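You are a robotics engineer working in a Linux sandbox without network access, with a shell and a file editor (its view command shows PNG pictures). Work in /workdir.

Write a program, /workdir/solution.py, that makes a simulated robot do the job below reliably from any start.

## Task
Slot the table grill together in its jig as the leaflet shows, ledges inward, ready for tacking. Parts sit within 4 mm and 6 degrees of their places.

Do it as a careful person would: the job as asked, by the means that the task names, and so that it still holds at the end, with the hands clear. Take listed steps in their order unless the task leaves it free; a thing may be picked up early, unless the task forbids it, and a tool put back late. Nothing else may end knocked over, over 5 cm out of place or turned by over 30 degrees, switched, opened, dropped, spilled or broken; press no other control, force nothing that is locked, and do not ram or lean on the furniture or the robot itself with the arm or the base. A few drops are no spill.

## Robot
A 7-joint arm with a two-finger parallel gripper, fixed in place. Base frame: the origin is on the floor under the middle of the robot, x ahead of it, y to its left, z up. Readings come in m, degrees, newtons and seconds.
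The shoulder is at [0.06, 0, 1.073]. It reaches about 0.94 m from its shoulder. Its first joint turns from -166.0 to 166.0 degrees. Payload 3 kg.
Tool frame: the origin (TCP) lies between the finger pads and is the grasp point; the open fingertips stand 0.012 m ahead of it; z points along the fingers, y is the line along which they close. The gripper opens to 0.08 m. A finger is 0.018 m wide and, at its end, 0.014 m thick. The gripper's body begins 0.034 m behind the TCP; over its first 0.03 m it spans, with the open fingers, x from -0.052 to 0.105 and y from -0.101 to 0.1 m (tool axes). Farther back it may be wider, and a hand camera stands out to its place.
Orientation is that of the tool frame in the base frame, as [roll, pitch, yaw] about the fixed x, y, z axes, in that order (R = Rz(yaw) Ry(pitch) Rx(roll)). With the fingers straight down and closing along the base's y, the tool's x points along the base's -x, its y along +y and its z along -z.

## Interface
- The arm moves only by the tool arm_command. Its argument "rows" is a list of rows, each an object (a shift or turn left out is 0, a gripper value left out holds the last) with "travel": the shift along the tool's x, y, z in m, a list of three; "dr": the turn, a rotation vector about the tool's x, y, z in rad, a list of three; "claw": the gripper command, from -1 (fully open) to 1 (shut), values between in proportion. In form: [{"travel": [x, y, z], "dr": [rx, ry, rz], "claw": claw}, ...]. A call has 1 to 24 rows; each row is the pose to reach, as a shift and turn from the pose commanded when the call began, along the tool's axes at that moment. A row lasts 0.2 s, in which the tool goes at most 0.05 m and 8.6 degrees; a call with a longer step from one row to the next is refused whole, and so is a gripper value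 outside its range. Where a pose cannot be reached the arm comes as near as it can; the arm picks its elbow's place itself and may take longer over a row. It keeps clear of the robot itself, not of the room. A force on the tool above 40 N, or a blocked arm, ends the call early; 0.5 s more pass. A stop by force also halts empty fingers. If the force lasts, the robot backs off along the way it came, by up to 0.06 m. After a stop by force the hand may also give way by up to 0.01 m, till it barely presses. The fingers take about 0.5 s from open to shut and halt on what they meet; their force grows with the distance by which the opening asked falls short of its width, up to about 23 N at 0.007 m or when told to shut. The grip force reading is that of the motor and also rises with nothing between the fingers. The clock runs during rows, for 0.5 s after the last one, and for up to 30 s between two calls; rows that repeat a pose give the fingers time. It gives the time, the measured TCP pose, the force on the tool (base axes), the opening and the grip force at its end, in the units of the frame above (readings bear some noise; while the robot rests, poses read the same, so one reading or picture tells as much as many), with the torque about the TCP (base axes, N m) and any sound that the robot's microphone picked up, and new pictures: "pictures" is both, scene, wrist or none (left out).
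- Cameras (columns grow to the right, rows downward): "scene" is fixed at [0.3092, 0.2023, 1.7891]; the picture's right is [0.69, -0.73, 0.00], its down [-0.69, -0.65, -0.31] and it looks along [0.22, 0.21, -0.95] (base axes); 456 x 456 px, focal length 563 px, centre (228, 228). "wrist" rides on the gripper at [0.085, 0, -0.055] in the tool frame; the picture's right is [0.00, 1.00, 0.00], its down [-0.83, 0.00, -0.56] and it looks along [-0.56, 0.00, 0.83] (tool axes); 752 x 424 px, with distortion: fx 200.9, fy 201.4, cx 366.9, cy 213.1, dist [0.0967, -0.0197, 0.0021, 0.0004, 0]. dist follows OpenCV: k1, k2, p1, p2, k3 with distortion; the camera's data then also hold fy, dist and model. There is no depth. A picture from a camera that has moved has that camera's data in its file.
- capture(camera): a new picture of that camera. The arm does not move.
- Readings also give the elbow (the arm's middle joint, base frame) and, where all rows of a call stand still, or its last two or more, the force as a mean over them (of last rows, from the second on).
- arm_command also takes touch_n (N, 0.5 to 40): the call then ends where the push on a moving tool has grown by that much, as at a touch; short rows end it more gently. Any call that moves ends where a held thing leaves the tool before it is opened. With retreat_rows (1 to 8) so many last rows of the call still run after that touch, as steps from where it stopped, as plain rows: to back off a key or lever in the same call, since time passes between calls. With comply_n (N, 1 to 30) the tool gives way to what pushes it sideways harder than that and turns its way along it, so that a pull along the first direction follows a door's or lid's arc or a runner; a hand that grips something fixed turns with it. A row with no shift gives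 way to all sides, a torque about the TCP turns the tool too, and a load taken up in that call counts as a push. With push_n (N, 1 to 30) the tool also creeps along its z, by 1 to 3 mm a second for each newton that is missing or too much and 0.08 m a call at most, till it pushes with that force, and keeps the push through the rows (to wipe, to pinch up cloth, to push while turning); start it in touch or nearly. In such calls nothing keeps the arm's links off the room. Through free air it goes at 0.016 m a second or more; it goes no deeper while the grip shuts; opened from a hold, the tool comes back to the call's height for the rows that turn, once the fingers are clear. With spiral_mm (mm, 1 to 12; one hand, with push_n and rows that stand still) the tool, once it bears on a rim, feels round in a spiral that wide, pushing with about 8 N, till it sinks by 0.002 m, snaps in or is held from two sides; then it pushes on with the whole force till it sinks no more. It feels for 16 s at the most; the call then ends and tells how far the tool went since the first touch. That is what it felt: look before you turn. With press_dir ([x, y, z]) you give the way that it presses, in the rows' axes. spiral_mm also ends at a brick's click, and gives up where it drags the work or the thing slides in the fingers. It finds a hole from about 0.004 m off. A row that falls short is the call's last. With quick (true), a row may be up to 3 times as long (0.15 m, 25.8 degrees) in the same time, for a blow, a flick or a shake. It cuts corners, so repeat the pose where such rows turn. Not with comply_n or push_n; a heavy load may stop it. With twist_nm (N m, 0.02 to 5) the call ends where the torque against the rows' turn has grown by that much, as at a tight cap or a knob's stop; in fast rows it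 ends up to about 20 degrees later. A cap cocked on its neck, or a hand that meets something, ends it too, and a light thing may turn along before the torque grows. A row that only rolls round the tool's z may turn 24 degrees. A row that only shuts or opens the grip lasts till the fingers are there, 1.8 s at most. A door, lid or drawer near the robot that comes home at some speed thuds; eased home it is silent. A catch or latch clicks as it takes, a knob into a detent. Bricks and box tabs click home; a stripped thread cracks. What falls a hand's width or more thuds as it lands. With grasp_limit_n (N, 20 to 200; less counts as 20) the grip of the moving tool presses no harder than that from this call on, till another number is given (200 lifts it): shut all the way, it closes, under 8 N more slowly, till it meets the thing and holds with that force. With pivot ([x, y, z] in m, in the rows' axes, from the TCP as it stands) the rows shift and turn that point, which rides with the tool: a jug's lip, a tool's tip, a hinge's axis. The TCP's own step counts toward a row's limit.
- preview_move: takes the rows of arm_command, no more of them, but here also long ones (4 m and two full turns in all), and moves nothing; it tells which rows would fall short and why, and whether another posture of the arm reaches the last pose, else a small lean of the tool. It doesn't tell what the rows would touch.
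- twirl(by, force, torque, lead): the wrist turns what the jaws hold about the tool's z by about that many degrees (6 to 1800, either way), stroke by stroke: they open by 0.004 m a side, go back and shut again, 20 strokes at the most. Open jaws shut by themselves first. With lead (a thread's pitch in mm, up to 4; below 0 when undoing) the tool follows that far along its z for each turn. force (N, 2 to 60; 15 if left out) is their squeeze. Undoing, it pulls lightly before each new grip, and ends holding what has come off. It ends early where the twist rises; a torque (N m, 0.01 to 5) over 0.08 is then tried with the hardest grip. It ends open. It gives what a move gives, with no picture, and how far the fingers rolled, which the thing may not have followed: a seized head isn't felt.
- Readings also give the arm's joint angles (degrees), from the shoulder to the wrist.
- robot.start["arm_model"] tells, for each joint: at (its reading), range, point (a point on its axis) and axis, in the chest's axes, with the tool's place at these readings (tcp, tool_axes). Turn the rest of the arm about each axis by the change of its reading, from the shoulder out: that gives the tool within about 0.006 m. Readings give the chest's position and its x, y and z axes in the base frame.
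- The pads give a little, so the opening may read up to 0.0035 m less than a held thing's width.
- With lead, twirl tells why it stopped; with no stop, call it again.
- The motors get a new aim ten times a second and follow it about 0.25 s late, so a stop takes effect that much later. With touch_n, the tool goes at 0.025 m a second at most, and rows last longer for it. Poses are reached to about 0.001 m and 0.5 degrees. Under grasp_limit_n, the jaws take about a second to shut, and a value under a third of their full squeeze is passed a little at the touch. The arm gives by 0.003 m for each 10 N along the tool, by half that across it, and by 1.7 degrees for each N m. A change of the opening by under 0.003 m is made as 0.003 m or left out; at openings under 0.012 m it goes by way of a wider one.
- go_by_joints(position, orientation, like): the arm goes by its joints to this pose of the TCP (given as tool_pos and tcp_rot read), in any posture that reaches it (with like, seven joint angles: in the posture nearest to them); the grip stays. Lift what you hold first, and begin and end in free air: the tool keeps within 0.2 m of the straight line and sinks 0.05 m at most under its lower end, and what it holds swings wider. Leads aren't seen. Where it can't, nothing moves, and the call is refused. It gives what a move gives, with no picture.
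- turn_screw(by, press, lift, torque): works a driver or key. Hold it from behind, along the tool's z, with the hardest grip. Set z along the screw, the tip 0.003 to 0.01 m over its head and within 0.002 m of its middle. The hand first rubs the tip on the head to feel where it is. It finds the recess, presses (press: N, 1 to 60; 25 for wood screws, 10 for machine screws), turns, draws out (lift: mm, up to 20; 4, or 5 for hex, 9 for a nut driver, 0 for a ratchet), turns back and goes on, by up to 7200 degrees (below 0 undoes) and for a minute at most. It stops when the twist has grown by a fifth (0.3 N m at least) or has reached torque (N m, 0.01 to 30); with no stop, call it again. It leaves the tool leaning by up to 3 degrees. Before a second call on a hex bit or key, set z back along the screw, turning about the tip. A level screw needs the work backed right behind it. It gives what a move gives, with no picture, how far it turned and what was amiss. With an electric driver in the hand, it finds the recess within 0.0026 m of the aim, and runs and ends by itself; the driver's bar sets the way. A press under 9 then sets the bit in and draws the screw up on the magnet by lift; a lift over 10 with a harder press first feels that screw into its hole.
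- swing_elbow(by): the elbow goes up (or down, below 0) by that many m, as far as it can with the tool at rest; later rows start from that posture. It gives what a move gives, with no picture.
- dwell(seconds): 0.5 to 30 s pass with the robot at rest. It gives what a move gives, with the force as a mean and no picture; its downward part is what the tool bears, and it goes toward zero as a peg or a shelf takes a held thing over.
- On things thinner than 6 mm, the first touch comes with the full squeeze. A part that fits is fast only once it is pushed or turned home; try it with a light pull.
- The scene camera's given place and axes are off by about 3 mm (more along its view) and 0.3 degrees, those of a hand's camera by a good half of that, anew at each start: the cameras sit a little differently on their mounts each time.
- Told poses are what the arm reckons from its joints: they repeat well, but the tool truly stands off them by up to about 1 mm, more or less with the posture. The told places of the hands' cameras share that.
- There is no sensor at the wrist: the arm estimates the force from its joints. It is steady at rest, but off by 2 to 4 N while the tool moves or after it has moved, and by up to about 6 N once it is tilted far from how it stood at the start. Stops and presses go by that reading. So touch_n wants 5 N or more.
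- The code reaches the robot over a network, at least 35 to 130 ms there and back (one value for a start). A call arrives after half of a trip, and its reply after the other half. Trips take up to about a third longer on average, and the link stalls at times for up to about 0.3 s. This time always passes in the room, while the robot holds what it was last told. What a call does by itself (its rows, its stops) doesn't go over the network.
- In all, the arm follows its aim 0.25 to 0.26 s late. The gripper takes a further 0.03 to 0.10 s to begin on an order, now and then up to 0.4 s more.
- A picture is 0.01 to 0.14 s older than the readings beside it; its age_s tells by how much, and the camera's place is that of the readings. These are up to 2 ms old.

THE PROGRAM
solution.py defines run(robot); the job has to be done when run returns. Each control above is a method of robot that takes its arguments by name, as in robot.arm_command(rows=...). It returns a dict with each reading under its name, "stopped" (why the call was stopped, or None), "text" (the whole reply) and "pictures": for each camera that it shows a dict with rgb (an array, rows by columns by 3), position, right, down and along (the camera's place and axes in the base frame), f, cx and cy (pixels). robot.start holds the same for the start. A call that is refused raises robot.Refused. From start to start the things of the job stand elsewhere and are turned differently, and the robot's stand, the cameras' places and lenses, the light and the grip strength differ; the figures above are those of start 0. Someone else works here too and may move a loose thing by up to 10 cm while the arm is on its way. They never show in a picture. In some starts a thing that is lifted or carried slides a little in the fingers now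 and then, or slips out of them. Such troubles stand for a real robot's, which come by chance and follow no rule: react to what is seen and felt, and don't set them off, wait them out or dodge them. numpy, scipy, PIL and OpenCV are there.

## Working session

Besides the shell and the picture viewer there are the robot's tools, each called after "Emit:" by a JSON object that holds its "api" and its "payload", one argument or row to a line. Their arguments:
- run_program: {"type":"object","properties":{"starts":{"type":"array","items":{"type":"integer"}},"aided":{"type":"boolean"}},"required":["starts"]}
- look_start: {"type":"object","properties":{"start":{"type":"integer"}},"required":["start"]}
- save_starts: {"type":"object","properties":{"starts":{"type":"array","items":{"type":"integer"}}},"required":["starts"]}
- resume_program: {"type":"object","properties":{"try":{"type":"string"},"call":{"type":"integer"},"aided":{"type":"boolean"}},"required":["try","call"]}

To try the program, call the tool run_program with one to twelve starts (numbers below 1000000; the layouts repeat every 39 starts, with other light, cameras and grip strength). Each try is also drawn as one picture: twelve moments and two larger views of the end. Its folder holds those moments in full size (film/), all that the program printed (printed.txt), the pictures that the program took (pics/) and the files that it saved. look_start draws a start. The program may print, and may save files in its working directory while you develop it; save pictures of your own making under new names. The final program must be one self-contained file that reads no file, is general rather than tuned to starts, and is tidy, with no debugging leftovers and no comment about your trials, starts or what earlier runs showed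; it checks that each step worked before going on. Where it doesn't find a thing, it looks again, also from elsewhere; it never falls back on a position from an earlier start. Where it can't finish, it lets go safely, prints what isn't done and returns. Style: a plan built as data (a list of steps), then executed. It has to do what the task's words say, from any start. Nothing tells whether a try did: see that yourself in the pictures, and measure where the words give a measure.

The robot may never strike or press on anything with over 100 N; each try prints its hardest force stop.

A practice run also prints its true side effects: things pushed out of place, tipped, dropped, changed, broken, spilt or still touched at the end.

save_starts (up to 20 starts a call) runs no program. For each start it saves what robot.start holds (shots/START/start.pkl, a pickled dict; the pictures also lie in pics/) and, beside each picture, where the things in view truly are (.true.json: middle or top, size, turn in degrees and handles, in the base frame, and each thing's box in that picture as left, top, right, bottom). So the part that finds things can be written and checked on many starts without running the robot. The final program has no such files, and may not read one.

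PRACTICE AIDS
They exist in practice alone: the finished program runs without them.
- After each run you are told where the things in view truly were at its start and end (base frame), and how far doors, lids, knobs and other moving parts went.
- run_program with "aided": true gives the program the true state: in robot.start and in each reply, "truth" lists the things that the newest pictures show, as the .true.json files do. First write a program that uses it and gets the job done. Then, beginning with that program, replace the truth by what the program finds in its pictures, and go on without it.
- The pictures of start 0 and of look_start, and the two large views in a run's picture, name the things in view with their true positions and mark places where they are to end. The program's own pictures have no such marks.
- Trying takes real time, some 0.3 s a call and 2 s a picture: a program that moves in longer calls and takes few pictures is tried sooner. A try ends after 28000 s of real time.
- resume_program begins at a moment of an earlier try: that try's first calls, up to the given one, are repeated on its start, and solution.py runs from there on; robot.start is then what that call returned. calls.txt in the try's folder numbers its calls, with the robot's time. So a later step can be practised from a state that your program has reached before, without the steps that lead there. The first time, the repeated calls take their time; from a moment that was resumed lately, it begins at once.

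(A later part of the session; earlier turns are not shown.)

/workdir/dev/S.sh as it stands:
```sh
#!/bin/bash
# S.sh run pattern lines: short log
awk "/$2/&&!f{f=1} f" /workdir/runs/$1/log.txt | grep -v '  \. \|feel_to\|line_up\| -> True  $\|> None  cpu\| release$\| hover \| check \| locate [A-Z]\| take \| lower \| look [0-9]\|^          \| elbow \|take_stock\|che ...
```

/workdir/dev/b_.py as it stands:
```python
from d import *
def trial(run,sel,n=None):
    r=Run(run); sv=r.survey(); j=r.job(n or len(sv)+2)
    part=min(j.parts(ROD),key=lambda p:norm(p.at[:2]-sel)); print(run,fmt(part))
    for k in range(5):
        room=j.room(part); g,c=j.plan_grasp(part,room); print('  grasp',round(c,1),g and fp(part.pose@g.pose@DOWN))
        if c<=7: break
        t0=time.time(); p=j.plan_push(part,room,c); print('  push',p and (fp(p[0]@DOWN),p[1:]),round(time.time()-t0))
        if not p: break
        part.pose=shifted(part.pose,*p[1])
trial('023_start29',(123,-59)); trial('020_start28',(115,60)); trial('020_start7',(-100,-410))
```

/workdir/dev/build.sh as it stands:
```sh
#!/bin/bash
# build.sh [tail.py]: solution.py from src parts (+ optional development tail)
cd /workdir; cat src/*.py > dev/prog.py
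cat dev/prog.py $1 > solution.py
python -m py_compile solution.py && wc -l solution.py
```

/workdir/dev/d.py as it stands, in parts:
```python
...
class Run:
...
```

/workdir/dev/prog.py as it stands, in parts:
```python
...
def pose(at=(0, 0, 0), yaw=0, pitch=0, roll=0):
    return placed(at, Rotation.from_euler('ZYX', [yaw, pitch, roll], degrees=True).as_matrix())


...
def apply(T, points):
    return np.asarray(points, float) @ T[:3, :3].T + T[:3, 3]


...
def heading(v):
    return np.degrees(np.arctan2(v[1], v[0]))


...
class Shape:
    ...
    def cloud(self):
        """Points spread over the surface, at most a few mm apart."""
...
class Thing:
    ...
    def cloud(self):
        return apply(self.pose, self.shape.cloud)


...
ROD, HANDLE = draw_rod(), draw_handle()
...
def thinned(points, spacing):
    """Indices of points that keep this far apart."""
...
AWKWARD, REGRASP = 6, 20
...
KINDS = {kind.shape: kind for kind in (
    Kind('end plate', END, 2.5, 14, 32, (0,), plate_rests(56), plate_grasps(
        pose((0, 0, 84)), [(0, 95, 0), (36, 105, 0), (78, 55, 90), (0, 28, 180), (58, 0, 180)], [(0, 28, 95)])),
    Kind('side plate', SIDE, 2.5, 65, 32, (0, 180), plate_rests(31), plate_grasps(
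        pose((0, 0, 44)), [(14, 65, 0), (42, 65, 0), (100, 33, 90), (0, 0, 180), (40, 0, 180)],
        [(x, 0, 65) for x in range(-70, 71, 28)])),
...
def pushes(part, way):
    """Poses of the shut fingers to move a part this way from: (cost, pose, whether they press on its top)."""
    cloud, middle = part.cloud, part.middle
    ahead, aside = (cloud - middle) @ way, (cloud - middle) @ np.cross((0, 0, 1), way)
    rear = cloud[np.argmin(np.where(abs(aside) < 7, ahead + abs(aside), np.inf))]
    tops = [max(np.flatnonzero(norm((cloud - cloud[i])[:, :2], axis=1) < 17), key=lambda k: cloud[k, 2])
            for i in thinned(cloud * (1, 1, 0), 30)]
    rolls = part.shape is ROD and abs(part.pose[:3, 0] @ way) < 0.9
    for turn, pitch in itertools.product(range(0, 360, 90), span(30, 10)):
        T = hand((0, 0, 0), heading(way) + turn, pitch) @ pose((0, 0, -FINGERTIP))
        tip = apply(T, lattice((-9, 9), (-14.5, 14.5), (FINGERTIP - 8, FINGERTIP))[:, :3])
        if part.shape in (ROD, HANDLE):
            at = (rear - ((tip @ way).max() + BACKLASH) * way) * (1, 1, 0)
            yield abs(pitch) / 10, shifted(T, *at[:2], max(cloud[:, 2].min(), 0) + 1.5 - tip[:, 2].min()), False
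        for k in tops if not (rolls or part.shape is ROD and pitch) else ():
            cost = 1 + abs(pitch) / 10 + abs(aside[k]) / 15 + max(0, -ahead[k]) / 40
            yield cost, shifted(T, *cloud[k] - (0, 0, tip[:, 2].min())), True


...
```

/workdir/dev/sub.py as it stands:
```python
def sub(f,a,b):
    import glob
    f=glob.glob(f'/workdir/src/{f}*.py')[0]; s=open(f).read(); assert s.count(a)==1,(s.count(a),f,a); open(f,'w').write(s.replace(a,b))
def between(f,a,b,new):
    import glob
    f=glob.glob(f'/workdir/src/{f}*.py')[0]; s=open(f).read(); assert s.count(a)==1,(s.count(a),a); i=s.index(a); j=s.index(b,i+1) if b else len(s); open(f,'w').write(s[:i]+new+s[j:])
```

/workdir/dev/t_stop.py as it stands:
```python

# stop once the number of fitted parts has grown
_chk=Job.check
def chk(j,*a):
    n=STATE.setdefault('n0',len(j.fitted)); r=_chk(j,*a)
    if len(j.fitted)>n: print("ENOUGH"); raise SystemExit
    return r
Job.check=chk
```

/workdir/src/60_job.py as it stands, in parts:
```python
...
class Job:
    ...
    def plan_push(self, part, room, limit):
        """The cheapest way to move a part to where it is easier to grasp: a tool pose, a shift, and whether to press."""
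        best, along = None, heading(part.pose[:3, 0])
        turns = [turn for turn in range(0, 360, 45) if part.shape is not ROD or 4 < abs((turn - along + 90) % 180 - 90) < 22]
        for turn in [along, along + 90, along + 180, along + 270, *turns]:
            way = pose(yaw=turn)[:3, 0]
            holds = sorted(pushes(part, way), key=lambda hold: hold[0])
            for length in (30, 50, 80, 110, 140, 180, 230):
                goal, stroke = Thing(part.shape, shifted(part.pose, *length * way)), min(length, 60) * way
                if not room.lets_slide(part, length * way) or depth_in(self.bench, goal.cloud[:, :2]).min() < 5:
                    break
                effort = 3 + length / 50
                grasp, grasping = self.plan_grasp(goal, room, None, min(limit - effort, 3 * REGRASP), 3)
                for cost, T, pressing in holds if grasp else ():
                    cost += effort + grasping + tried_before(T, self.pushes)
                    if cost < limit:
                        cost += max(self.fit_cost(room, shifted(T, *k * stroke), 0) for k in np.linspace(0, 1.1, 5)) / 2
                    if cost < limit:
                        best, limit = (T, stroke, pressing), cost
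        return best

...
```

```bash
cd /workdir/dev; cat > a1_.py <<'E'
from sub import *
sub('50','''    rear = cloud[np.argmin(np.where(abs(aside) < 7, ahead + abs(aside), np.inf))]
''','''    rolls = part.shape is ROD and abs(part.pose[:3, 0] @ way) < 0.9
    rear = cloud[np.argmin(np.where(abs(aside) < 7, ahead + abs(aside), np.inf))]
    if part.shape is ROD and not rolls:
        rear = apply(part.pose, (-76 * np.sign(part.pose[:3, 0] @ way), 0, 0))
''')
sub('50','''            for i in thinned(cloud * (1, 1, 0), 30)]
    rolls = part.shape is ROD and abs(part.pose[:3, 0] @ way) < 0.9
''','''            for i in thinned(cloud * (1, 1, 0), 30)]
''')
sub('60','''        best, along = None, heading(part.pose[:3, 0])
''','''        best, along = None, heading(part.pose[:3, 0])
        easy = 14 + REGRASP * KINDS[part.shape].rests[-1].regrasps
''')
sub('60','min(limit - effort, 3 * REGRASP)','min(limit - effort, easy)')
E
python a1_.py; ./build.sh; python b_.py; python resume.py 023_start20 $(python -c "
from d import *
r=Run('023_start20'); print([i for i,x in enumerate(r.raw) if 'locate' in x['stack'] and x['t']>370][0])") t_stop.py
```

```text
2213 solution.py
023_start29 ROD(122.8 -59.5 5.5 | 105.2 0.4 0.0)s0.00
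  grasp inf None
  push ('(107.6 -3.7 22.3 | -0.0 0.0 0.0)', (array([ 0., 60.,  0.]), True)) 28
  grasp inf None
  push ('(115.4 27.9 22.5 | -0.0 0.0 0.0)', (array([ 0., 60.,  0.]), True)) 22
  grasp inf None
  push ('(140.6 -32.3 15.3 | -0.0 -10.0 0.0)', (array([ 0., 50.,  0.]), False)) 7
  grasp 3.7 (113.8 143.8 14.5 | 105.2 -9.6 0.0)
020_start28 ROD(112.2 66.6 5.9 | 96.4 0.7 0.0)s0.00
  grasp inf None
  push ('(109.0 94.8 22.7 | -0.0 0.0 0.0)', (array([ -0., -60.,   0.]), True)) 59
  grasp inf None
  push ('(112.3 5.5 23.1 | -0.0 0.0 0.0)', (array([ -0., -60.,   0.]), True)) 45
  grasp 10.8 (120.3 -126.7 17.7 | -83.6 9.3 0.0)
  push None 13
020_start7 ROD(-99.7 -409.9 8.6 | 0.1 2.7 0.0)s0.00
  grasp 2.5 (-63.4 -409.9 14.7 | 0.1 2.7 0.0)
2317 solution.py
023_start20 call ['170', '404.6', 's', 'arm_command'] ['fit', 'take', 'locate']
```

Emit:
{"api": "resume_program", "payload": {
  "try": "023_start20",
  "call": 170,
  "aided": true
}}

```text
start 20: the program ran to its end; ended at 579 s after 50 calls; force stops 0; side effects: none; picture: runs/024_start20/film.png
truly, at the start (base frame, m): end plate middle [0.605, 0.049, 0.798], turned 0.0 degrees; side plate middle [0.605, 0.137, 0.778], turned 0.0 degrees; grill handle middle [0.472, 0.024, 0.752], turned 18.0 degrees; end plate middle [0.605, 0.006, 0.798], turned 0.0 degrees; side plate middle [0.605, 0.094, 0.778], turned 0.0 degrees; grill handle middle [0.445, -0.214, 0.752], turned -73.0 degrees; charcoal plate middle [0.727, -0.395, 0.754], turned 177.0 degrees; grill rod middle [0.617, -0.342, 0.749], turned -88.0 degrees; grill rod middle [0.749, -0.235, 0.75], turned -58.0 degrees; grill rod middle [0.41, -0.452, 0.745], turned -80.0 degrees; grill rod middle [0.597, -0.498, 0.745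], turned -1.0 degrees; grill rod middle [0.599, -0.174, 0.753], turned 152.0 degrees
truly, at the end (base frame, m): end plate middle [0.625, -0.086, 0.8], turned -180.0 degrees; side plate middle [0.565, -0.16, 0.82], turned 90.0 degrees; grill handle middle [0.472, 0.024, 0.752], turned 18.0 degrees; end plate middle [0.625, -0.234, 0.8], turned 0.0 degrees; side plate middle [0.685, -0.16, 0.82], turned 90.0 degrees; grill handle middle [0.445, -0.214, 0.752], turned -73.0 degrees; charcoal plate middle [0.727, -0.395, 0.754], turned 177.0 degrees; grill rod middle [0.617, -0.342, 0.749], turned -88.0 degrees; grill rod middle [0.5, -0.354, 0.76], turned -180.0 degrees; grill rod middle [0.41, -0.452, 0.745], turned -80.0 degrees; grill rod middle [0.597, -0.498, 0.745], turned -1.0 degrees; grill rod middle [0.501, -0.395, 0.76], turned 0.0 degrees; leaflet middle [0.938, -0.071, 0.873], turned -87.0 degrees; long mitred tube middle [0.66, -0.552, 0.75], turned 0.0 degrees; short mitred tube middle [0.485, -0.552, 0.75], turned 0.0 degrees
ENOUGH
time 578.5 cpu 63 views 8 calls 50
```

```bash
cd /workdir; dev/build.sh dev/t_log.py
```

```text
2299 solution.py
```

Emit:
{"api": "run_program", "payload": {
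  "starts": [28,29,7,37,25,27,30,31],
  "aided": true
}}

```text
start 28: the program ran to its end; ended at 1420 s after 491 calls; force stops 1, the hardest at 40 N; side effects: none; picture: runs/025_start28/film.png
truly, at the start (base frame, m): end plate middle [0.655, 0.099, 0.798], turned 0.0 degrees; side plate middle [0.655, 0.187, 0.778], turned 0.0 degrees; grill handle middle [0.496, -0.01, 0.752], turned 77.0 degrees; end plate middle [0.655, 0.056, 0.798], turned 0.0 degrees; side plate middle [0.655, 0.144, 0.778], turned 0.0 degrees; grill handle middle [0.524, -0.112, 0.752], turned -167.0 degrees; charcoal plate middle [0.761, -0.308, 0.754], turned -160.0 degrees; grill rod middle [0.561, -0.242, 0.745], turned -74.0 degrees; grill rod middle [0.787, -0.043, 0.745], turned 97.0 degrees; grill rod middle [0.533, -0.472, 0.745], turned 165.0 degrees; grill rod middle [0.508, -0.343, 0.759], turned -177.0 degrees; grill rod middle [0.55, -0.425, 0.76], turned 0.0 degrees
truly, at the end (base frame, m): end plate middle [0.675, -0.036, 0.8], turned 180.0 degrees; side plate middle [0.615, -0.11, 0.82], turned 90.0 degrees; grill handle middle [0.675, -0.215, 0.84], turned -90.0 degrees; end plate middle [0.675, -0.184, 0.8], turned 0.0 degrees; side plate middle [0.735, -0.11, 0.82], turned 90.0 degrees; grill handle middle [0.675, -0.005, 0.84], turned 90.0 degrees; charcoal plate middle [0.675, -0.11, 0.807], turned 90.0 degrees; grill rod middle [0.675, -0.082, 0.849], turned 180.0 degrees; grill rod middle [0.675, -0.166, 0.849], turned 0.0 degrees; grill rod middle [0.675, -0.054, 0.849], turned -180.0 degrees; grill rod middle [0.675, -0.11, 0.849], turned 180.0 degrees; grill rod middle [0.675, -0.138, 0.849], turned 0.0 degrees; leaflet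 middle [0.918, 0.013, 0.873], turned -86.0 degrees; long mitred tube middle [0.686, -0.505, 0.75], turned 0.0 degrees; short mitred tube middle [0.511, -0.504, 0.75], turned 0.0 degrees
clear the jig: there is no room to grasp the rod
clear the jig: there is no room to grasp the rod
clear the jig: there is no room to grasp the rod
clear the jig: there is no room to grasp the rod
solution.py:2026: RuntimeWarning: invalid value encountered in scalar add
  cost += self.plan_grasp(Thing(shape, F @ rest.pose), later, limit=least - cost)[1]
The grill is slotted together.
time 1419.6 cpu 885 views 146 calls 490

start 29: the program ran to its end; ended at 962 s after 396 calls; force stops 0; side effects: none; picture: runs/025_start29/film.png
truly, at the start (base frame, m): end plate middle [0.705, 0.099, 0.798], turned 0.0 degrees; side plate middle [0.705, 0.187, 0.778], turned 0.0 degrees; grill handle middle [0.568, -0.076, 0.752], turned 169.0 degrees; end plate middle [0.705, 0.056, 0.798], turned 0.0 degrees; side plate middle [0.705, 0.144, 0.778], turned 0.0 degrees; grill handle middle [0.545, -0.199, 0.752], turned -14.0 degrees; charcoal plate middle [0.796, -0.362, 0.754], turned 50.0 degrees; grill rod middle [0.848, -0.169, 0.745], turned 106.0 degrees; grill rod middle [0.744, -0.104, 0.753], turned -71.0 degrees; grill rod middle [0.6, -0.345, 0.76], turned 0.0 degrees; grill rod middle [0.6, -0.385, 0.76], turned 0.0 degrees; grill rod middle [0.6, -0.425, 0.76], turned 0.0 degrees
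truly, at the end (base frame, m): end plate middle [0.725, -0.036, 0.8], turned 180.0 degrees; side plate middle [0.665, -0.11, 0.82], turned 90.0 degrees; grill handle middle [0.724, -0.215, 0.84], turned -90.0 degrees; end plate middle [0.725, -0.184, 0.8], turned 0.0 degrees; side plate middle [0.785, -0.11, 0.82], turned 90.0 degrees; grill handle middle [0.725, -0.005, 0.84], turned 90.0 degrees; charcoal plate middle [0.724, -0.111, 0.807], turned -90.0 degrees; grill rod middle [0.725, -0.167, 0.849], turned 0.0 degrees; grill rod middle [0.725, -0.139, 0.849], turned 180.0 degrees; grill rod middle [0.725, -0.11, 0.849], turned 0.0 degrees; grill rod middle [0.725, -0.083, 0.849], turned 0.0 degrees; grill rod middle [0.726, -0.054, 0.849], turned 0.0 degrees; leaflet middle [1.015, -0.218, 0.873], turned -86.0 degrees; long mitred tube middle [0.76, -0.502, 0.75], turned 0.0 degrees; short mitred tube middle [0.585, -0.502, 0.75], turned 0.0 degrees
fit rod 5: the part slipped out of the fingers
The grill is slotted together.
time 962.2 cpu 383 views 105 calls 395

start 7: the program ran to its end; ended at 875 s after 346 calls; force stops 0; side effects: none; picture: runs/025_start7/film.png
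truly, at the start (base frame, m): end plate middle [0.322, 0.604, 0.798], turned 45.0 degrees; side plate middle [0.26, 0.666, 0.778], turned 45.0 degrees; grill handle middle [0.288, 0.427, 0.752], turned 135.0 degrees; end plate middle [0.353, 0.573, 0.798], turned 45.0 degrees; side plate middle [0.291, 0.636, 0.778], turned 45.0 degrees; grill handle middle [0.441, 0.279, 0.752], turned -170.0 degrees; charcoal plate middle [0.684, 0.349, 0.754], turned 45.0 degrees; grill rod middle [0.75, 0.229, 0.745], turned -146.0 degrees; grill rod middle [0.6, 0.153, 0.748], turned 117.0 degrees; grill rod middle [0.592, 0.436, 0.753], turned 15.0 degrees; grill rod middle [0.497, 0.473, 0.753], turned 55.0 degrees; grill rod middle [0.704, 0.11, 0.745], turned -135.0 degrees; short mitred tube middle [0.663, 0.094, 0.75], turned 45.0 degrees; leaflet middle [0.725, 0.644, 0.873], turned -52.0 degrees; long mitred tube middle [0.786, 0.218, 0.75], turned 45.0 degrees
truly, at the end (base frame, m): end plate middle [0.432, 0.523, 0.8], turned -135.0 degrees; side plate middle [0.442, 0.428, 0.82], turned 135.0 degrees; grill handle middle [0.41, 0.544, 0.84], turned 135.0 degrees; end plate middle [0.537, 0.418, 0.8], turned 45.0 degrees; side plate middle [0.527, 0.513, 0.82], turned 135.0 degrees; grill handle middle [0.558, 0.396, 0.84], turned -45.0 degrees; charcoal plate middle [0.484, 0.47, 0.807], turned 135.0 degrees; grill rod middle [0.465, 0.49, 0.849], turned 45.0 degrees; grill rod middle [0.485, 0.47, 0.849], turned 45.0 degrees; grill rod middle [0.505, 0.45, 0.849], turned -135.0 degrees; grill rod middle [0.525, 0.432, 0.849], turned 45.0 degrees; grill rod middle [0.445, 0.51, 0.849], turned -135.0 degrees; leaflet middle [0.725, 0.644, 0.873], turned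 -52.0 degrees; long mitred tube middle [0.786, 0.218, 0.75], turned 45.0 degrees; short mitred tube middle [0.663, 0.094, 0.75], turned 45.0 degrees
fit rod 4: the fingers met something on their way down
fit rod 5: the fingers met something on their way down
fit rod 5: the fingers met something on their way down
The grill is slotted together.
time 874.5 cpu 298 views 82 calls 345

start 37: the program ran to its end; ended at 909 s after 377 calls; force stops 0; side effects: none; picture: runs/025_start37/film.png
truly, at the start (base frame, m): end plate middle [0.605, 0.049, 0.798], turned 0.0 degrees; side plate middle [0.605, 0.137, 0.778], turned 0.0 degrees; grill handle middle [0.447, -0.014, 0.752], turned 123.0 degrees; end plate middle [0.605, 0.006, 0.798], turned 0.0 degrees; side plate middle [0.605, 0.094, 0.778], turned 0.0 degrees; grill handle middle [0.438, -0.237, 0.752], turned -2.0 degrees; charcoal plate middle [0.725, -0.418, 0.754], turned -112.0 degrees; grill rod middle [0.503, -0.173, 0.745], turned 101.0 degrees; grill rod middle [0.5, -0.355, 0.76], turned 0.0 degrees; grill rod middle [0.5, -0.395, 0.76], turned 0.0 degrees; grill rod middle [0.632, -0.146, 0.753], turned -153.0 degrees; grill rod middle [0.531, -0.554, 0.745], turned 106.0 degrees
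truly, at the end (base frame, m): end plate middle [0.625, -0.086, 0.8], turned 180.0 degrees; side plate middle [0.565, -0.16, 0.82], turned 90.0 degrees; grill handle middle [0.625, -0.265, 0.84], turned -90.0 degrees; end plate middle [0.625, -0.234, 0.8], turned 0.0 degrees; side plate middle [0.685, -0.16, 0.82], turned 90.0 degrees; grill handle middle [0.625, -0.056, 0.84], turned 90.0 degrees; charcoal plate middle [0.624, -0.159, 0.807], turned -90.0 degrees; grill rod middle [0.626, -0.217, 0.849], turned 0.0 degrees; grill rod middle [0.626, -0.189, 0.849], turned 0.0 degrees; grill rod middle [0.626, -0.161, 0.849], turned 0.0 degrees; grill rod middle [0.626, -0.133, 0.849], turned 180.0 degrees; grill rod middle [0.624, -0.105, 0.849], turned 0.0 degrees; leaflet middle [0.953, -0.124, 0.873], turned -93.0 degrees; long mitred tube middle [0.66, -0.552, 0.75], turned 0.0 degrees; short mitred tube middle [0.457, -0.557, 0.75], turned 7.0 degrees
fit the left end plate: the part slipped out of the fingers
fit rod 1: the part slipped out of the fingers
The grill is slotted together.
time 909.4 cpu 340 views 109 calls 376

start 25: the program ran to its end; ended at 866 s after 366 calls; force stops 0; side effects: none; picture: runs/025_start25/film.png
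truly, at the start (base frame, m): end plate middle [0.181, 0.675, 0.798], turned 45.0 degrees; side plate middle [0.119, 0.737, 0.778], turned 45.0 degrees; grill handle middle [0.136, 0.492, 0.752], turned 1.0 degrees; end plate middle [0.211, 0.644, 0.798], turned 45.0 degrees; side plate middle [0.149, 0.706, 0.778], turned 45.0 degrees; grill handle middle [0.374, 0.35, 0.752], turned -48.0 degrees; charcoal plate middle [0.589, 0.469, 0.754], turned -43.0 degrees; grill rod middle [0.41, 0.555, 0.753], turned -104.0 degrees; grill rod middle [0.327, 0.279, 0.745], turned 136.0 degrees; grill rod middle [0.627, 0.344, 0.745], turned -144.0 degrees; grill rod middle [0.264, 0.443, 0.751], turned 48.0 degrees; grill rod middle [0.466, 0.175, 0.745], turned -136.0 degrees; short mitred tube middle [0.489, 0.156, 0.75], turned 24.0 degrees; short mitred tube middle [0.558, 0.128, 0.75], turned 45.0 degrees; locating peg middle [0.58, 0.064, 0.772], turned -45.0 degrees; locating peg middle [0.614, 0.098, 0.772], turned -45.0 degrees
truly, at the end (base frame, m): end plate middle [0.291, 0.593, 0.8], turned -135.0 degrees; side plate middle [0.301, 0.498, 0.82], turned 135.0 degrees; grill handle middle [0.417, 0.466, 0.84], turned -45.0 degrees; end plate middle [0.395, 0.488, 0.8], turned 45.0 degrees; side plate middle [0.385, 0.583, 0.82], turned 135.0 degrees; grill handle middle [0.269, 0.615, 0.84], turned 135.0 degrees; charcoal plate middle [0.343, 0.54, 0.807], turned 135.0 degrees; grill rod middle [0.383, 0.501, 0.849], turned -135.0 degrees; grill rod middle [0.324, 0.562, 0.849], turned 45.0 degrees; grill rod middle [0.343, 0.541, 0.849], turned 45.0 degrees; grill rod middle [0.364, 0.521, 0.849], turned 45.0 degrees; grill rod middle [0.304, 0.581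, 0.849], turned 45.0 degrees; leaflet middle [0.553, 0.776, 0.873], turned -45.0 degrees; long mitred tube middle [0.645, 0.288, 0.75], turned 45.0 degrees; short mitred tube middle [0.489, 0.156, 0.75], turned 24.0 degrees
solution.py:2026: RuntimeWarning: invalid value encountered in scalar add
  cost += self.plan_grasp(Thing(shape, F @ rest.pose), later, limit=least - cost)[1]
The grill is slotted together.
time 866.5 cpu 276 views 89 calls 365

start 27: the program ran to its end; ended at 721 s after 299 calls; force stops 0; side effects: none; picture: runs/025_start27/film.png
truly, at the start (base frame, m): end plate middle [0.605, 0.099, 0.798], turned 0.0 degrees; side plate middle [0.605, 0.187, 0.778], turned 0.0 degrees; grill handle middle [0.424, -0.078, 0.752], turned 73.0 degrees; end plate middle [0.605, 0.056, 0.798], turned 0.0 degrees; side plate middle [0.605, 0.144, 0.778], turned 0.0 degrees; grill handle middle [0.459, -0.207, 0.752], turned 61.0 degrees; charcoal plate middle [0.695, -0.346, 0.754], turned -152.0 degrees; grill rod middle [0.693, -0.143, 0.753], turned 42.0 degrees; grill rod middle [0.5, -0.305, 0.76], turned 0.0 degrees; grill rod middle [0.5, -0.345, 0.76], turned 0.0 degrees; grill rod middle [0.644, -0.246, 0.745], turned 174.0 degrees; grill rod middle [0.582, -0.461, 0.745], turned -6.0 degrees; short mitred tube middle [0.485, -0.502, 0.75], turned 0.0 degrees; short mitred tube middle [0.485, -0.554, 0.75], turned 0.0 degrees; locating peg middle [0.455, -0.615, 0.772], turned -90.0 degrees; locating peg middle [0.503, -0.615, 0.772], turned -90.0 degrees
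truly, at the end (base frame, m): end plate middle [0.625, -0.036, 0.8], turned -180.0 degrees; side plate middle [0.565, -0.11, 0.82], turned 90.0 degrees; grill handle middle [0.626, -0.215, 0.84], turned -90.0 degrees; end plate middle [0.625, -0.184, 0.8], turned 0.0 degrees; side plate middle [0.685, -0.11, 0.82], turned 90.0 degrees; grill handle middle [0.625, -0.005, 0.84], turned 90.0 degrees; charcoal plate middle [0.625, -0.11, 0.807], turned 90.0 degrees; grill rod middle [0.626, -0.166, 0.849], turned 0.0 degrees; grill rod middle [0.626, -0.139, 0.849], turned 0.0 degrees; grill rod middle [0.626, -0.11, 0.849], turned 0.0 degrees; grill rod middle [0.626, -0.055, 0.849], turned -180.0 degrees; grill rod middle [0.625, -0.083, 0.849], turned 0.0 degrees; leaflet middle [0.944, -0.113, 0.873], turned -86.0 degrees; long mitred tube middle [0.66, -0.502, 0.75], turned 0.0 degrees; short mitred tube middle [0.485, -0.502, 0.75], turned 0.0 degrees
solution.py:2026: RuntimeWarning: invalid value encountered in scalar add
  cost += self.plan_grasp(Thing(shape, F @ rest.pose), later, limit=least - cost)[1]
The grill is slotted together.
time 720.5 cpu 270 views 73 calls 298

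start 30: the program ran to its end; ended at 836 s after 372 calls; force stops 1, the hardest at 40 N; side effects: none; picture: runs/025_start30/film.png
truly, at the start (base frame, m): end plate middle [0.358, 0.568, 0.798], turned 45.0 degrees; side plate middle [0.296, 0.631, 0.778], turned 45.0 degrees; grill handle middle [0.33, 0.372, 0.752], turned -37.0 degrees; end plate middle [0.388, 0.538, 0.798], turned 45.0 degrees; side plate middle [0.326, 0.6, 0.778], turned 45.0 degrees; grill handle middle [0.437, 0.278, 0.752], turned -106.0 degrees; charcoal plate middle [0.767, 0.305, 0.754], turned 165.0 degrees; grill rod middle [0.524, 0.247, 0.745], turned 43.0 degrees; grill rod middle [0.552, 0.435, 0.753], turned -77.0 degrees; grill rod middle [0.598, 0.18, 0.76], turned 45.0 degrees; grill rod middle [0.626, 0.152, 0.76], turned 45.0 degrees; grill rod middle [0.674, 0.142, 0.756], turned 48.0 degrees
truly, at the end (base frame, m): end plate middle [0.468, 0.488, 0.8], turned -135.0 degrees; side plate middle [0.478, 0.393, 0.82], turned 135.0 degrees; grill handle middle [0.446, 0.509, 0.842], turned 135.0 degrees; end plate middle [0.572, 0.383, 0.8], turned 45.0 degrees; side plate middle [0.562, 0.478, 0.82], turned 135.0 degrees; grill handle middle [0.594, 0.361, 0.84], turned -45.0 degrees; charcoal plate middle [0.52, 0.436, 0.807], turned 135.0 degrees; grill rod middle [0.481, 0.475, 0.849], turned 45.0 degrees; grill rod middle [0.56, 0.396, 0.849], turned -135.0 degrees; grill rod middle [0.521, 0.436, 0.849], turned -135.0 degrees; grill rod middle [0.54, 0.415, 0.849], turned 45.0 degrees; grill rod middle [0.501, 0.456, 0.849], turned 45.0 degrees; leaflet middle [0.814, 0.615, 0.873], turned -46.0 degrees; long mitred tube middle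 [0.822, 0.182, 0.75], turned 45.0 degrees; short mitred tube middle [0.698, 0.059, 0.75], turned 45.0 degrees
fit the near side plate: the part slipped out of the fingers
fit rod 3: the part slipped out of the fingers
The grill is slotted together.
time 835.5 cpu 295 views 110 calls 371

start 31: the program ran to its end; ended at 629 s after 290 calls; force stops 0; side effects: none; picture: runs/025_start31/film.png
truly, at the start (base frame, m): end plate middle [0.555, 0.049, 0.798], turned 0.0 degrees; side plate middle [0.555, 0.137, 0.778], turned 0.0 degrees; grill handle middle [0.444, -0.066, 0.752], turned 130.0 degrees; end plate middle [0.555, 0.006, 0.798], turned 0.0 degrees; side plate middle [0.555, 0.094, 0.778], turned 0.0 degrees; grill handle middle [0.415, -0.213, 0.752], turned 161.0 degrees; charcoal plate middle [0.658, -0.419, 0.754], turned 153.0 degrees; grill rod middle [0.654, -0.27, 0.753], turned -4.0 degrees; grill rod middle [0.334, -0.368, 0.745], turned -87.0 degrees; grill rod middle [0.45, -0.395, 0.76], turned 0.0 degrees; grill rod middle [0.45, -0.435, 0.76], turned 0.0 degrees; grill rod middle [0.466, -0.505, 0.745], turned 12.0 degrees
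truly, at the end (base frame, m): end plate middle [0.575, -0.086, 0.8], turned 180.0 degrees; side plate middle [0.515, -0.16, 0.82], turned 90.0 degrees; grill handle middle [0.575, -0.055, 0.841], turned 90.0 degrees; end plate middle [0.575, -0.234, 0.8], turned 0.0 degrees; side plate middle [0.635, -0.16, 0.82], turned 90.0 degrees; grill handle middle [0.575, -0.265, 0.84], turned -90.0 degrees; charcoal plate middle [0.575, -0.159, 0.807], turned 90.0 degrees; grill rod middle [0.575, -0.216, 0.849], turned 180.0 degrees; grill rod middle [0.576, -0.133, 0.849], turned 180.0 degrees; grill rod middle [0.576, -0.188, 0.849], turned 0.0 degrees; grill rod middle [0.576, -0.16, 0.849], turned 0.0 degrees; grill rod middle [0.577, -0.104, 0.849], turned 0.0 degrees; leaflet middle [0.9, -0.139, 0.873], turned -89.0 degrees; long mitred tube middle [0.61, -0.552, 0.75], turned 0.0 degrees; short mitred tube middle [0.435, -0.552, 0.75], turned 0.0 degrees
The grill is slotted together.
time 629.1 cpu 187 views 72 calls 289
```

```bash
cd /workdir; for s in 28 30; do echo == $s; grep -n -B7 -A3 'STOP.*40\|STOP.*exceed\|STOP.*above' runs/025_start$s/log.txt | cut -c1-200; done; dev/S.sh 025_start28 clear_jig 40
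```

```text
== 28
149- 316.6 c88    locate -> None  cpu 3
150- 316.6 c88    plan_push ROD(116.6 -48.1 13.3 | 98.5 -0.3 0.0)s1.00 room 10.99
151- 316.6 c88    plan_push -> [(116.8 -49.4 30.4 | 180.0 0.0 180.0), [ -0. -60.   0.], True]  cpu 10
152- 316.6 c88    push ROD(116.6 -48.1 13.3 | 98.5 -0.3 0.0)s1.00 (116.8 -49.4 30.4 | 180.0 0.0 180.0) [ -0. -60.   0.] True
153- 338.0 c89        . 10 tool(117.5 -49.3 52.7 | -0.2 0.0 -0.0) F [-2.5, 1.2, -2.1] gap 0.0 29.1N J [1, 59, -19, 70, 20, 53, -21]
154- 339.7 c90        . 6 tool(117.3 -49.0 33.6 | -0.1 0.0 -0.0) F [-1.6, 0.6, -0.3] gap 0.0 29.0N J [0, 61, -18, 69, 21, 52, -21]
155- 341.9 c91        . 8 tool(117.8 -48.8 28.7 | -0.1 0.0 -0.0) F [-1.0, 0.3, 0.6] gap 0.0 28.5N J [0, 62, -18, 69, 21, 51, -21]
156: 343.5 c92        STOP stopped in row 6: the force on the tool passed its limit at 40 N (the readings are from after the stop) tool(119.2 -65.8 22.2 | -0.1 -0.3 0.1) F [-1.9, 0.3, -0.2] gap 0.0 []
157- 345.3 c93        . 6 tool(120.0 -65.4 52.7 | -0.1 -0.3 0.1) F [-1.1, 0.6, -0.9] gap 0.0 0.1N J [0, 60, -18, 68, 20, 53, -22]
158- 345.3 c93    locate ROD(118.1 -65.2 13.3 | 98.5 -0.3 0.0)s1.00
159- 347.0 c94        . 5 tool(119.3 -64.8 134.4 | -0.1 -0.2 0.1) F [0.3, 0.0, -2.9] gap 0.0 0.0N J [0, 52, -19, 70, 18, 59, -21]
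== 30
714- 787.1 c347       . 6 tool(-232.5 76.5 143.8 | 98.7 0.1 -0.2) F [-0.9, 0.2, -0.2] gap 79.8 0.1N J [38, -2, 15, 155, 1, 26, -91]
715- 787.8 c348    look 103 tool(-232.4 76.5 143.7 | 98.7 0.1 -0.1) gap 79.8
716- 787.8 c348   pick HANDLE(-181.7 114.4 0.1 | -81.5 -0.0 0.0)s0.56 G(19.5 0.0 14.5 | 0.0 -10.0 0.0) o40 w25 a0 c0.7
717- 795.4 c349       . 24 tool(-186.2 92.8 133.9 | -58.3 -8.3 -3.6) F [-0.1, -1.3, -1.4] gap 39.9 0.1N J [43, 6, 11, 145, -20, 30, 86]
718- 797.8 c350       . 9 tool(-179.1 93.7 44.9 | -81.5 -10.2 -0.0) F [-0.5, -0.8, 0.7] gap 39.9 0.1N J [58, 21, -4, 141, -27, 19, 117]
719- 798.5 c351       . 1 tool(-179.0 95.6 46.4 | -81.5 -10.2 0.1) F [0.8, -1.2, 0.8] gap 39.9 0.1N J [58, 21, -3, 141, -27, 19, 117]
720- 800.9 c352       . 9 tool(-179.0 95.1 16.0 | -81.5 -10.3 0.1) F [1.3, -1.6, 2.4] gap 39.6 0.0N J [73, 27, -16, 141, -12, 13, 107]
721: 801.6 c353       STOP stopped in row 1: the force on the tool passed its limit at 40 N (the readings are from after the stop) tool(-179.4 95.4 16.0 | -81.5 -10.3 0.1) F [2.0, -0.7, -0.7] gap 25.2
722- 801.6 c353  put HANDLE(0.0 80.0 89.0 | 90.0 0.0 0.0)s0.00 24 None
723- 801.6 c353   hover HANDLE(0.0 80.0 89.0 | 90.0 0.0 0.0)s0.00 24
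724- 807.3 c354       . 24 tool(-125.3 97.1 149.5 | 48.6 -4.1 3.3) F [0.0, -1.4, -0.9] gap 25.8 3.9N J [32, 12, 20, 135, 1, 32, -43]
72 clear_jig
111 push ROD(110 66 9 | 96 1 0)s1.00 (110 65 26 | 180 0 180) [ -0. -60. 0.] True
159 push ROD(116 10 6 | 96 0 0)s1.00 (105 105 16 | 180 10 180) [ -0. -60. 0.] False
278 clear_jig
316 push ROD(116 -48 13 | 98 0 0)s1.00 (116 -49 30 | 180 0 180) [ -0. -60. 0.] True
343 STOP r 6: the force on the tool passed its limit at 40 N (the readings are from after the stop) tool(119 -65 22 | 0 0 0) F [-1.9, 0.3, -0.2] gap 0
351 push ROD(121 -53 5 | 98 0 0)s1.00 (107 41 15 | 180 10 180) [ -0. -60. 0.] False
399 push ROD(133 -108 5 | 108 0 0)s1.00 (107 -16 16 | 180 10 180) [ -0. -50. 0.] False
520 strays CHARCOAL [ 85 -198.1] [CHARCOAL(90 -240 5 | -2 0 -179)s0.81, CHARCOAL(90 -240 5 | 177 0 179)s0.81]
520 clear_jig
559 push ROD(148 -151 13 | 123 0 -0)s1.00 (163 -143 23 | -147 20 -180) [-41 -27 0. ] False
672 clear_jig
780 clear_jig
819 push ROD(145 -153 9 | 128 0 0)s1.00 (159 -143 20 | -141 20 -180) [-38 -31 0. ] False
865 pick ROD(102 -183 6 | 92 0 0)s1.00 G(24 0 7 | 0 0 0) o22 w9 a0 c1.7
881 put ROD(-125 -194 20 | 0 0 0)s0.00 8
888 read_grip -> None ROD(24 0 6 | 180 0 180)s0.00 true-seen [ 0 0 1.4] tilt 71 
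907 pick HANDLE(-183 75 0 | 77 0 -0)s0.48 G(19 0 14 | 0 0 0) o40 w25 a0 c0.0
917 set_down (-160 80 0 | 180 0 0) HANDLE(-160 80 0 | 180 0 0)s0.00 12 3
940 pick END(-19 159 6 | 0 0 0)s0.60 G(0 0 84 | 0 0 0) o16 w3 a0 c0.0
956 put END(0 -80 8 | 0 0 0)s0.00 14 None
961 read_grip -> None END(0 0 84 | 180 0 180)s0.00 true-seen [ 0 0 0.5] tilt 0 
979 pick END(-19 203 6 | 0 0 -0)s0.50 G(0 0 84 | 180 0 0) o16 w3 a0 c0.1
994 put END(0 80 8 | 180 0 0)s0.00 14 None
1003 read_grip -> None END(0 0 83 | 0 0 180)s0.00 true-seen [0 0 0.3] tilt 0 
1021 pick SIDE(-19 254 6 | 0 0 -0)s0.48 G(0 0 44 | 0 0 0) o16 w3 a0 c0.0
1039 read_grip -> None SIDE(0 0 43 | -180 0 -180)s0.00 true-seen [ 1. 0 -0.7] tilt 0 
1064 pick SIDE(-19 297 6 | 0 0 0)s0.47 G(0 0 44 | 0 0 0) o16 w3 a0 c0.0
1087 read_grip -> None SIDE(0 0 43 | -180 0 -180)s0.00 true-seen [0 0 0.4] tilt 0 
1118 pick CHARCOAL(25 -279 0 | 1 0 -0)s0.65 G(0 0 30 | 0 0 0) o22 w4 a0 c0.0
1133 read_grip -> None CHARCOAL(0 0 29 | -179 0 179)s0.46 true-seen [-1 0 -0.4] tilt 0 
1165 pick ROD(-125 -193 19 | 0 0 0)s0.00 G(0 0 7 | 0 0 0) o22 w9 a0 c1.1
1177 put ROD(0 -56 109 | 0 0 0)s0.00 10 None
1182 read_grip -> None ROD(1 0 4 | -180 0 -180)s0.00 true-seen [0 -1 -0.6] tilt 68 
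1200 pick ROD(-125 -314 19 | 0 0 0)s1.00 G(0 0 2 | 0 0 -3) o22 w9 a0 c0.6
1210 put ROD(0 -28 109 | 0 0 0)s0.00 10 None
1215 read_grip -> None ROD(0 0 3 | -180 0 -180)s0.00 true-seen [ 0 -1. -0.8] tilt 4 
1232 pick ROD(-167 -232 18 | 2 6 0)s1.00 G(12 0 7 | 0 0 0) o22 w9 a0 c1.3
1244 put ROD(0 0 109 | 0 0 0)s0.00 10 None
1249 read_grip -> None ROD(13 0 5 | 180 0 180)s0.00 true-seen [ 0 -1 -0.9] tilt 18 
```

```bash
cd /workdir; grep -n 'look [0-9]\|push ROD\|locate ROD\|plan_push ROD' runs/025_start28/log.txt | awk -F: '$1>40 && $1<215' | grep -v 'plan_push' | cut -c1-130 | head -60
```

```text
60:  72.5 c36    locate ROD(111.6 66.4 6.4 | 96.8 -0.7 0.0)s1.00
62: 106.4 c38     look 17 tool(56.7 60.3 145.2 | 97.0 -0.0 0.0) gap 80.0
64: 111.0 c40     look 18 tool(126.2 76.0 144.7 | 0.2 0.1 0.2) gap 80.0
68: 111.0 c40    push ROD(110.6 66.1 9.6 | 96.2 1.1 0.0)s1.00 (110.7 65.0 26.8 | 180.0 0.0 180.0) [ -0. -60.   0.] True
75: 153.1 c46    locate ROD(112.3 7.9 9.6 | 96.2 1.1 0.0)s1.00
78: 156.9 c49     look 19 tool(58.2 2.3 144.8 | 0.2 -0.2 -0.3) gap 80.0
80: 159.5 c51     look 20 tool(127.8 19.8 145.1 | 0.2 -0.2 -0.3) gap 80.0
84: 159.5 c51    push ROD(116.4 10.5 6.6 | 96.6 -0.1 0.0)s1.00 (105.6 105.5 16.8 | 180.0 10.0 180.0) [ -0. -60.   0.] False
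89: 200.1 c55    locate ROD(116.5 -48.8 6.6 | 96.6 -0.1 0.0)s1.00
92: 205.1 c58     look 21 tool(61.5 -54.6 145.1 | 0.0 -0.2 -0.3) gap 79.8
94: 207.6 c60     look 22 tool(132.2 -33.5 145.3 | -0.0 -0.2 -0.3) gap 79.8
102: 240.3 c62   look 23 tool(60.2 60.8 189.6 | -0.3 9.8 -0.2) gap 79.8
104: 243.3 c64   look 24 tool(59.4 -129.0 190.0 | -0.3 9.8 -0.2) gap 79.8
106: 246.5 c66   look 25 tool(29.3 -289.2 190.6 | -0.3 9.8 -0.2) gap 79.8
108: 249.5 c68   look 26 tool(-30.8 -419.4 191.3 | 0.1 -0.2 -0.1) gap 79.8
110: 252.3 c70   look 27 tool(-140.9 -328.7 190.8 | 0.2 9.9 -0.3) gap 79.8
112: 255.8 c72   look 28 tool(-149.8 -88.9 189.8 | 0.2 9.9 -0.3) gap 79.8
114: 259.3 c74   look 29 tool(-149.9 160.9 189.3 | 0.2 9.9 -0.3) gap 79.8
116: 262.3 c76   look 30 tool(-9.8 261.2 188.7 | 0.2 9.9 -0.3) gap 79.8
118: 265.6 c78   look 31 tool(-40.0 60.6 189.2 | -0.2 9.9 -0.2) gap 79.8
120: 268.5 c80   look 32 tool(-39.5 -79.0 190.0 | -0.2 9.8 -0.2) gap 79.8
122: 274.7 c82   look 33 tool(-109.6 61.1 189.2 | 134.9 10.2 0.0) gap 79.8
124: 278.4 c84   look 34 tool(-109.7 -198.9 190.2 | 134.9 10.2 0.0) gap 79.8
144: 278.4 c84    locate ROD(119.1 -47.5 6.1 | 98.1 0.4 -0.0)s1.00
146: 311.9 c86     look 35 tool(65.4 -54.4 145.2 | 98.4 0.4 0.0) gap 79.8
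148: 316.6 c88     look 36 tool(134.8 -30.5 145.3 | -0.0 -0.0 0.0) gap 79.8
152: 316.6 c88    push ROD(116.6 -48.1 13.3 | 98.5 -0.3 0.0)s1.00 (116.8 -49.4 30.4 | 180.0 0.0 180.0) [ -0. -60.   0.] True
158: 345.3 c93    locate ROD(118.1 -65.2 13.3 | 98.5 -0.3 0.0)s1.00
161: 348.9 c96     look 37 tool(64.5 -72.1 144.9 | 0.0 -0.2 0.1) gap 80.0
163: 351.5 c98     look 38 tool(134.1 -47.4 144.6 | 0.0 -0.1 0.1) gap 80.0
166: 351.5 c98    push ROD(121.0 -53.3 5.6 | 98.5 -0.1 0.0)s1.00 (107.7 41.3 15.9 | 180.0 10.0 180.0) [ -0. -60.   0.] False
171: 391.9 c102   locate ROD(121.0 -112.9 5.6 | 98.5 -0.1 0.0)s1.00
174: 397.1 c105    look 39 tool(67.7 -120.9 144.4 | 0.3 -0.1 -0.2) gap 80.0
176: 399.6 c107    look 40 tool(137.5 -92.2 144.5 | 0.3 -0.1 -0.2) gap 80.0
179: 399.6 c107   push ROD(133.1 -108.2 5.9 | 108.1 -0.1 0.0)s1.00 (107.3 -16.5 16.1 | 180.0 10.0 180.0) [ -0. -50.   0.] False
185: 440.6 c112   locate ROD(133.3 -158.9 5.9 | 108.1 -0.1 0.0)s1.00
188: 445.4 c115    look 41 tool(81.8 -175.5 144.6 | 0.2 -0.1 0.0) gap 80.0
190: 448.5 c117    look 42 tool(186.3 -141.4 144.9 | 0.1 -14.9 0.1) gap 80.0
198: 482.4 c119  look 43 tool(60.6 60.3 189.8 | -0.1 9.9 0.1) gap 80.0
200: 485.5 c121  look 44 tool(60.4 -129.3 189.8 | -0.1 9.9 0.1) gap 80.0
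202: 488.6 c123  look 45 tool(30.8 -289.7 190.0 | -0.1 9.9 0.1) gap 80.0
204: 491.5 c125  look 46 tool(-29.1 -419.4 190.0 | 0.2 0.2 -0.3) gap 80.0
206: 494.3 c127  look 47 tool(-139.3 -329.2 190.1 | 0.2 10.0 0.1) gap 80.0
208: 497.8 c129  look 48 tool(-149.0 -90.0 190.2 | 0.2 10.0 0.0) gap 80.0
210: 501.3 c131  look 49 tool(-149.6 160.2 190.0 | 0.2 10.0 0.0) gap 80.0
212: 504.3 c133  look 50 tool(-9.2 260.2 190.2 | 0.2 10.0 0.1) gap 80.0
214: 507.7 c135  look 51 tool(-39.4 60.1 190.2 | 0.2 10.0 0.0) gap 80.0
```

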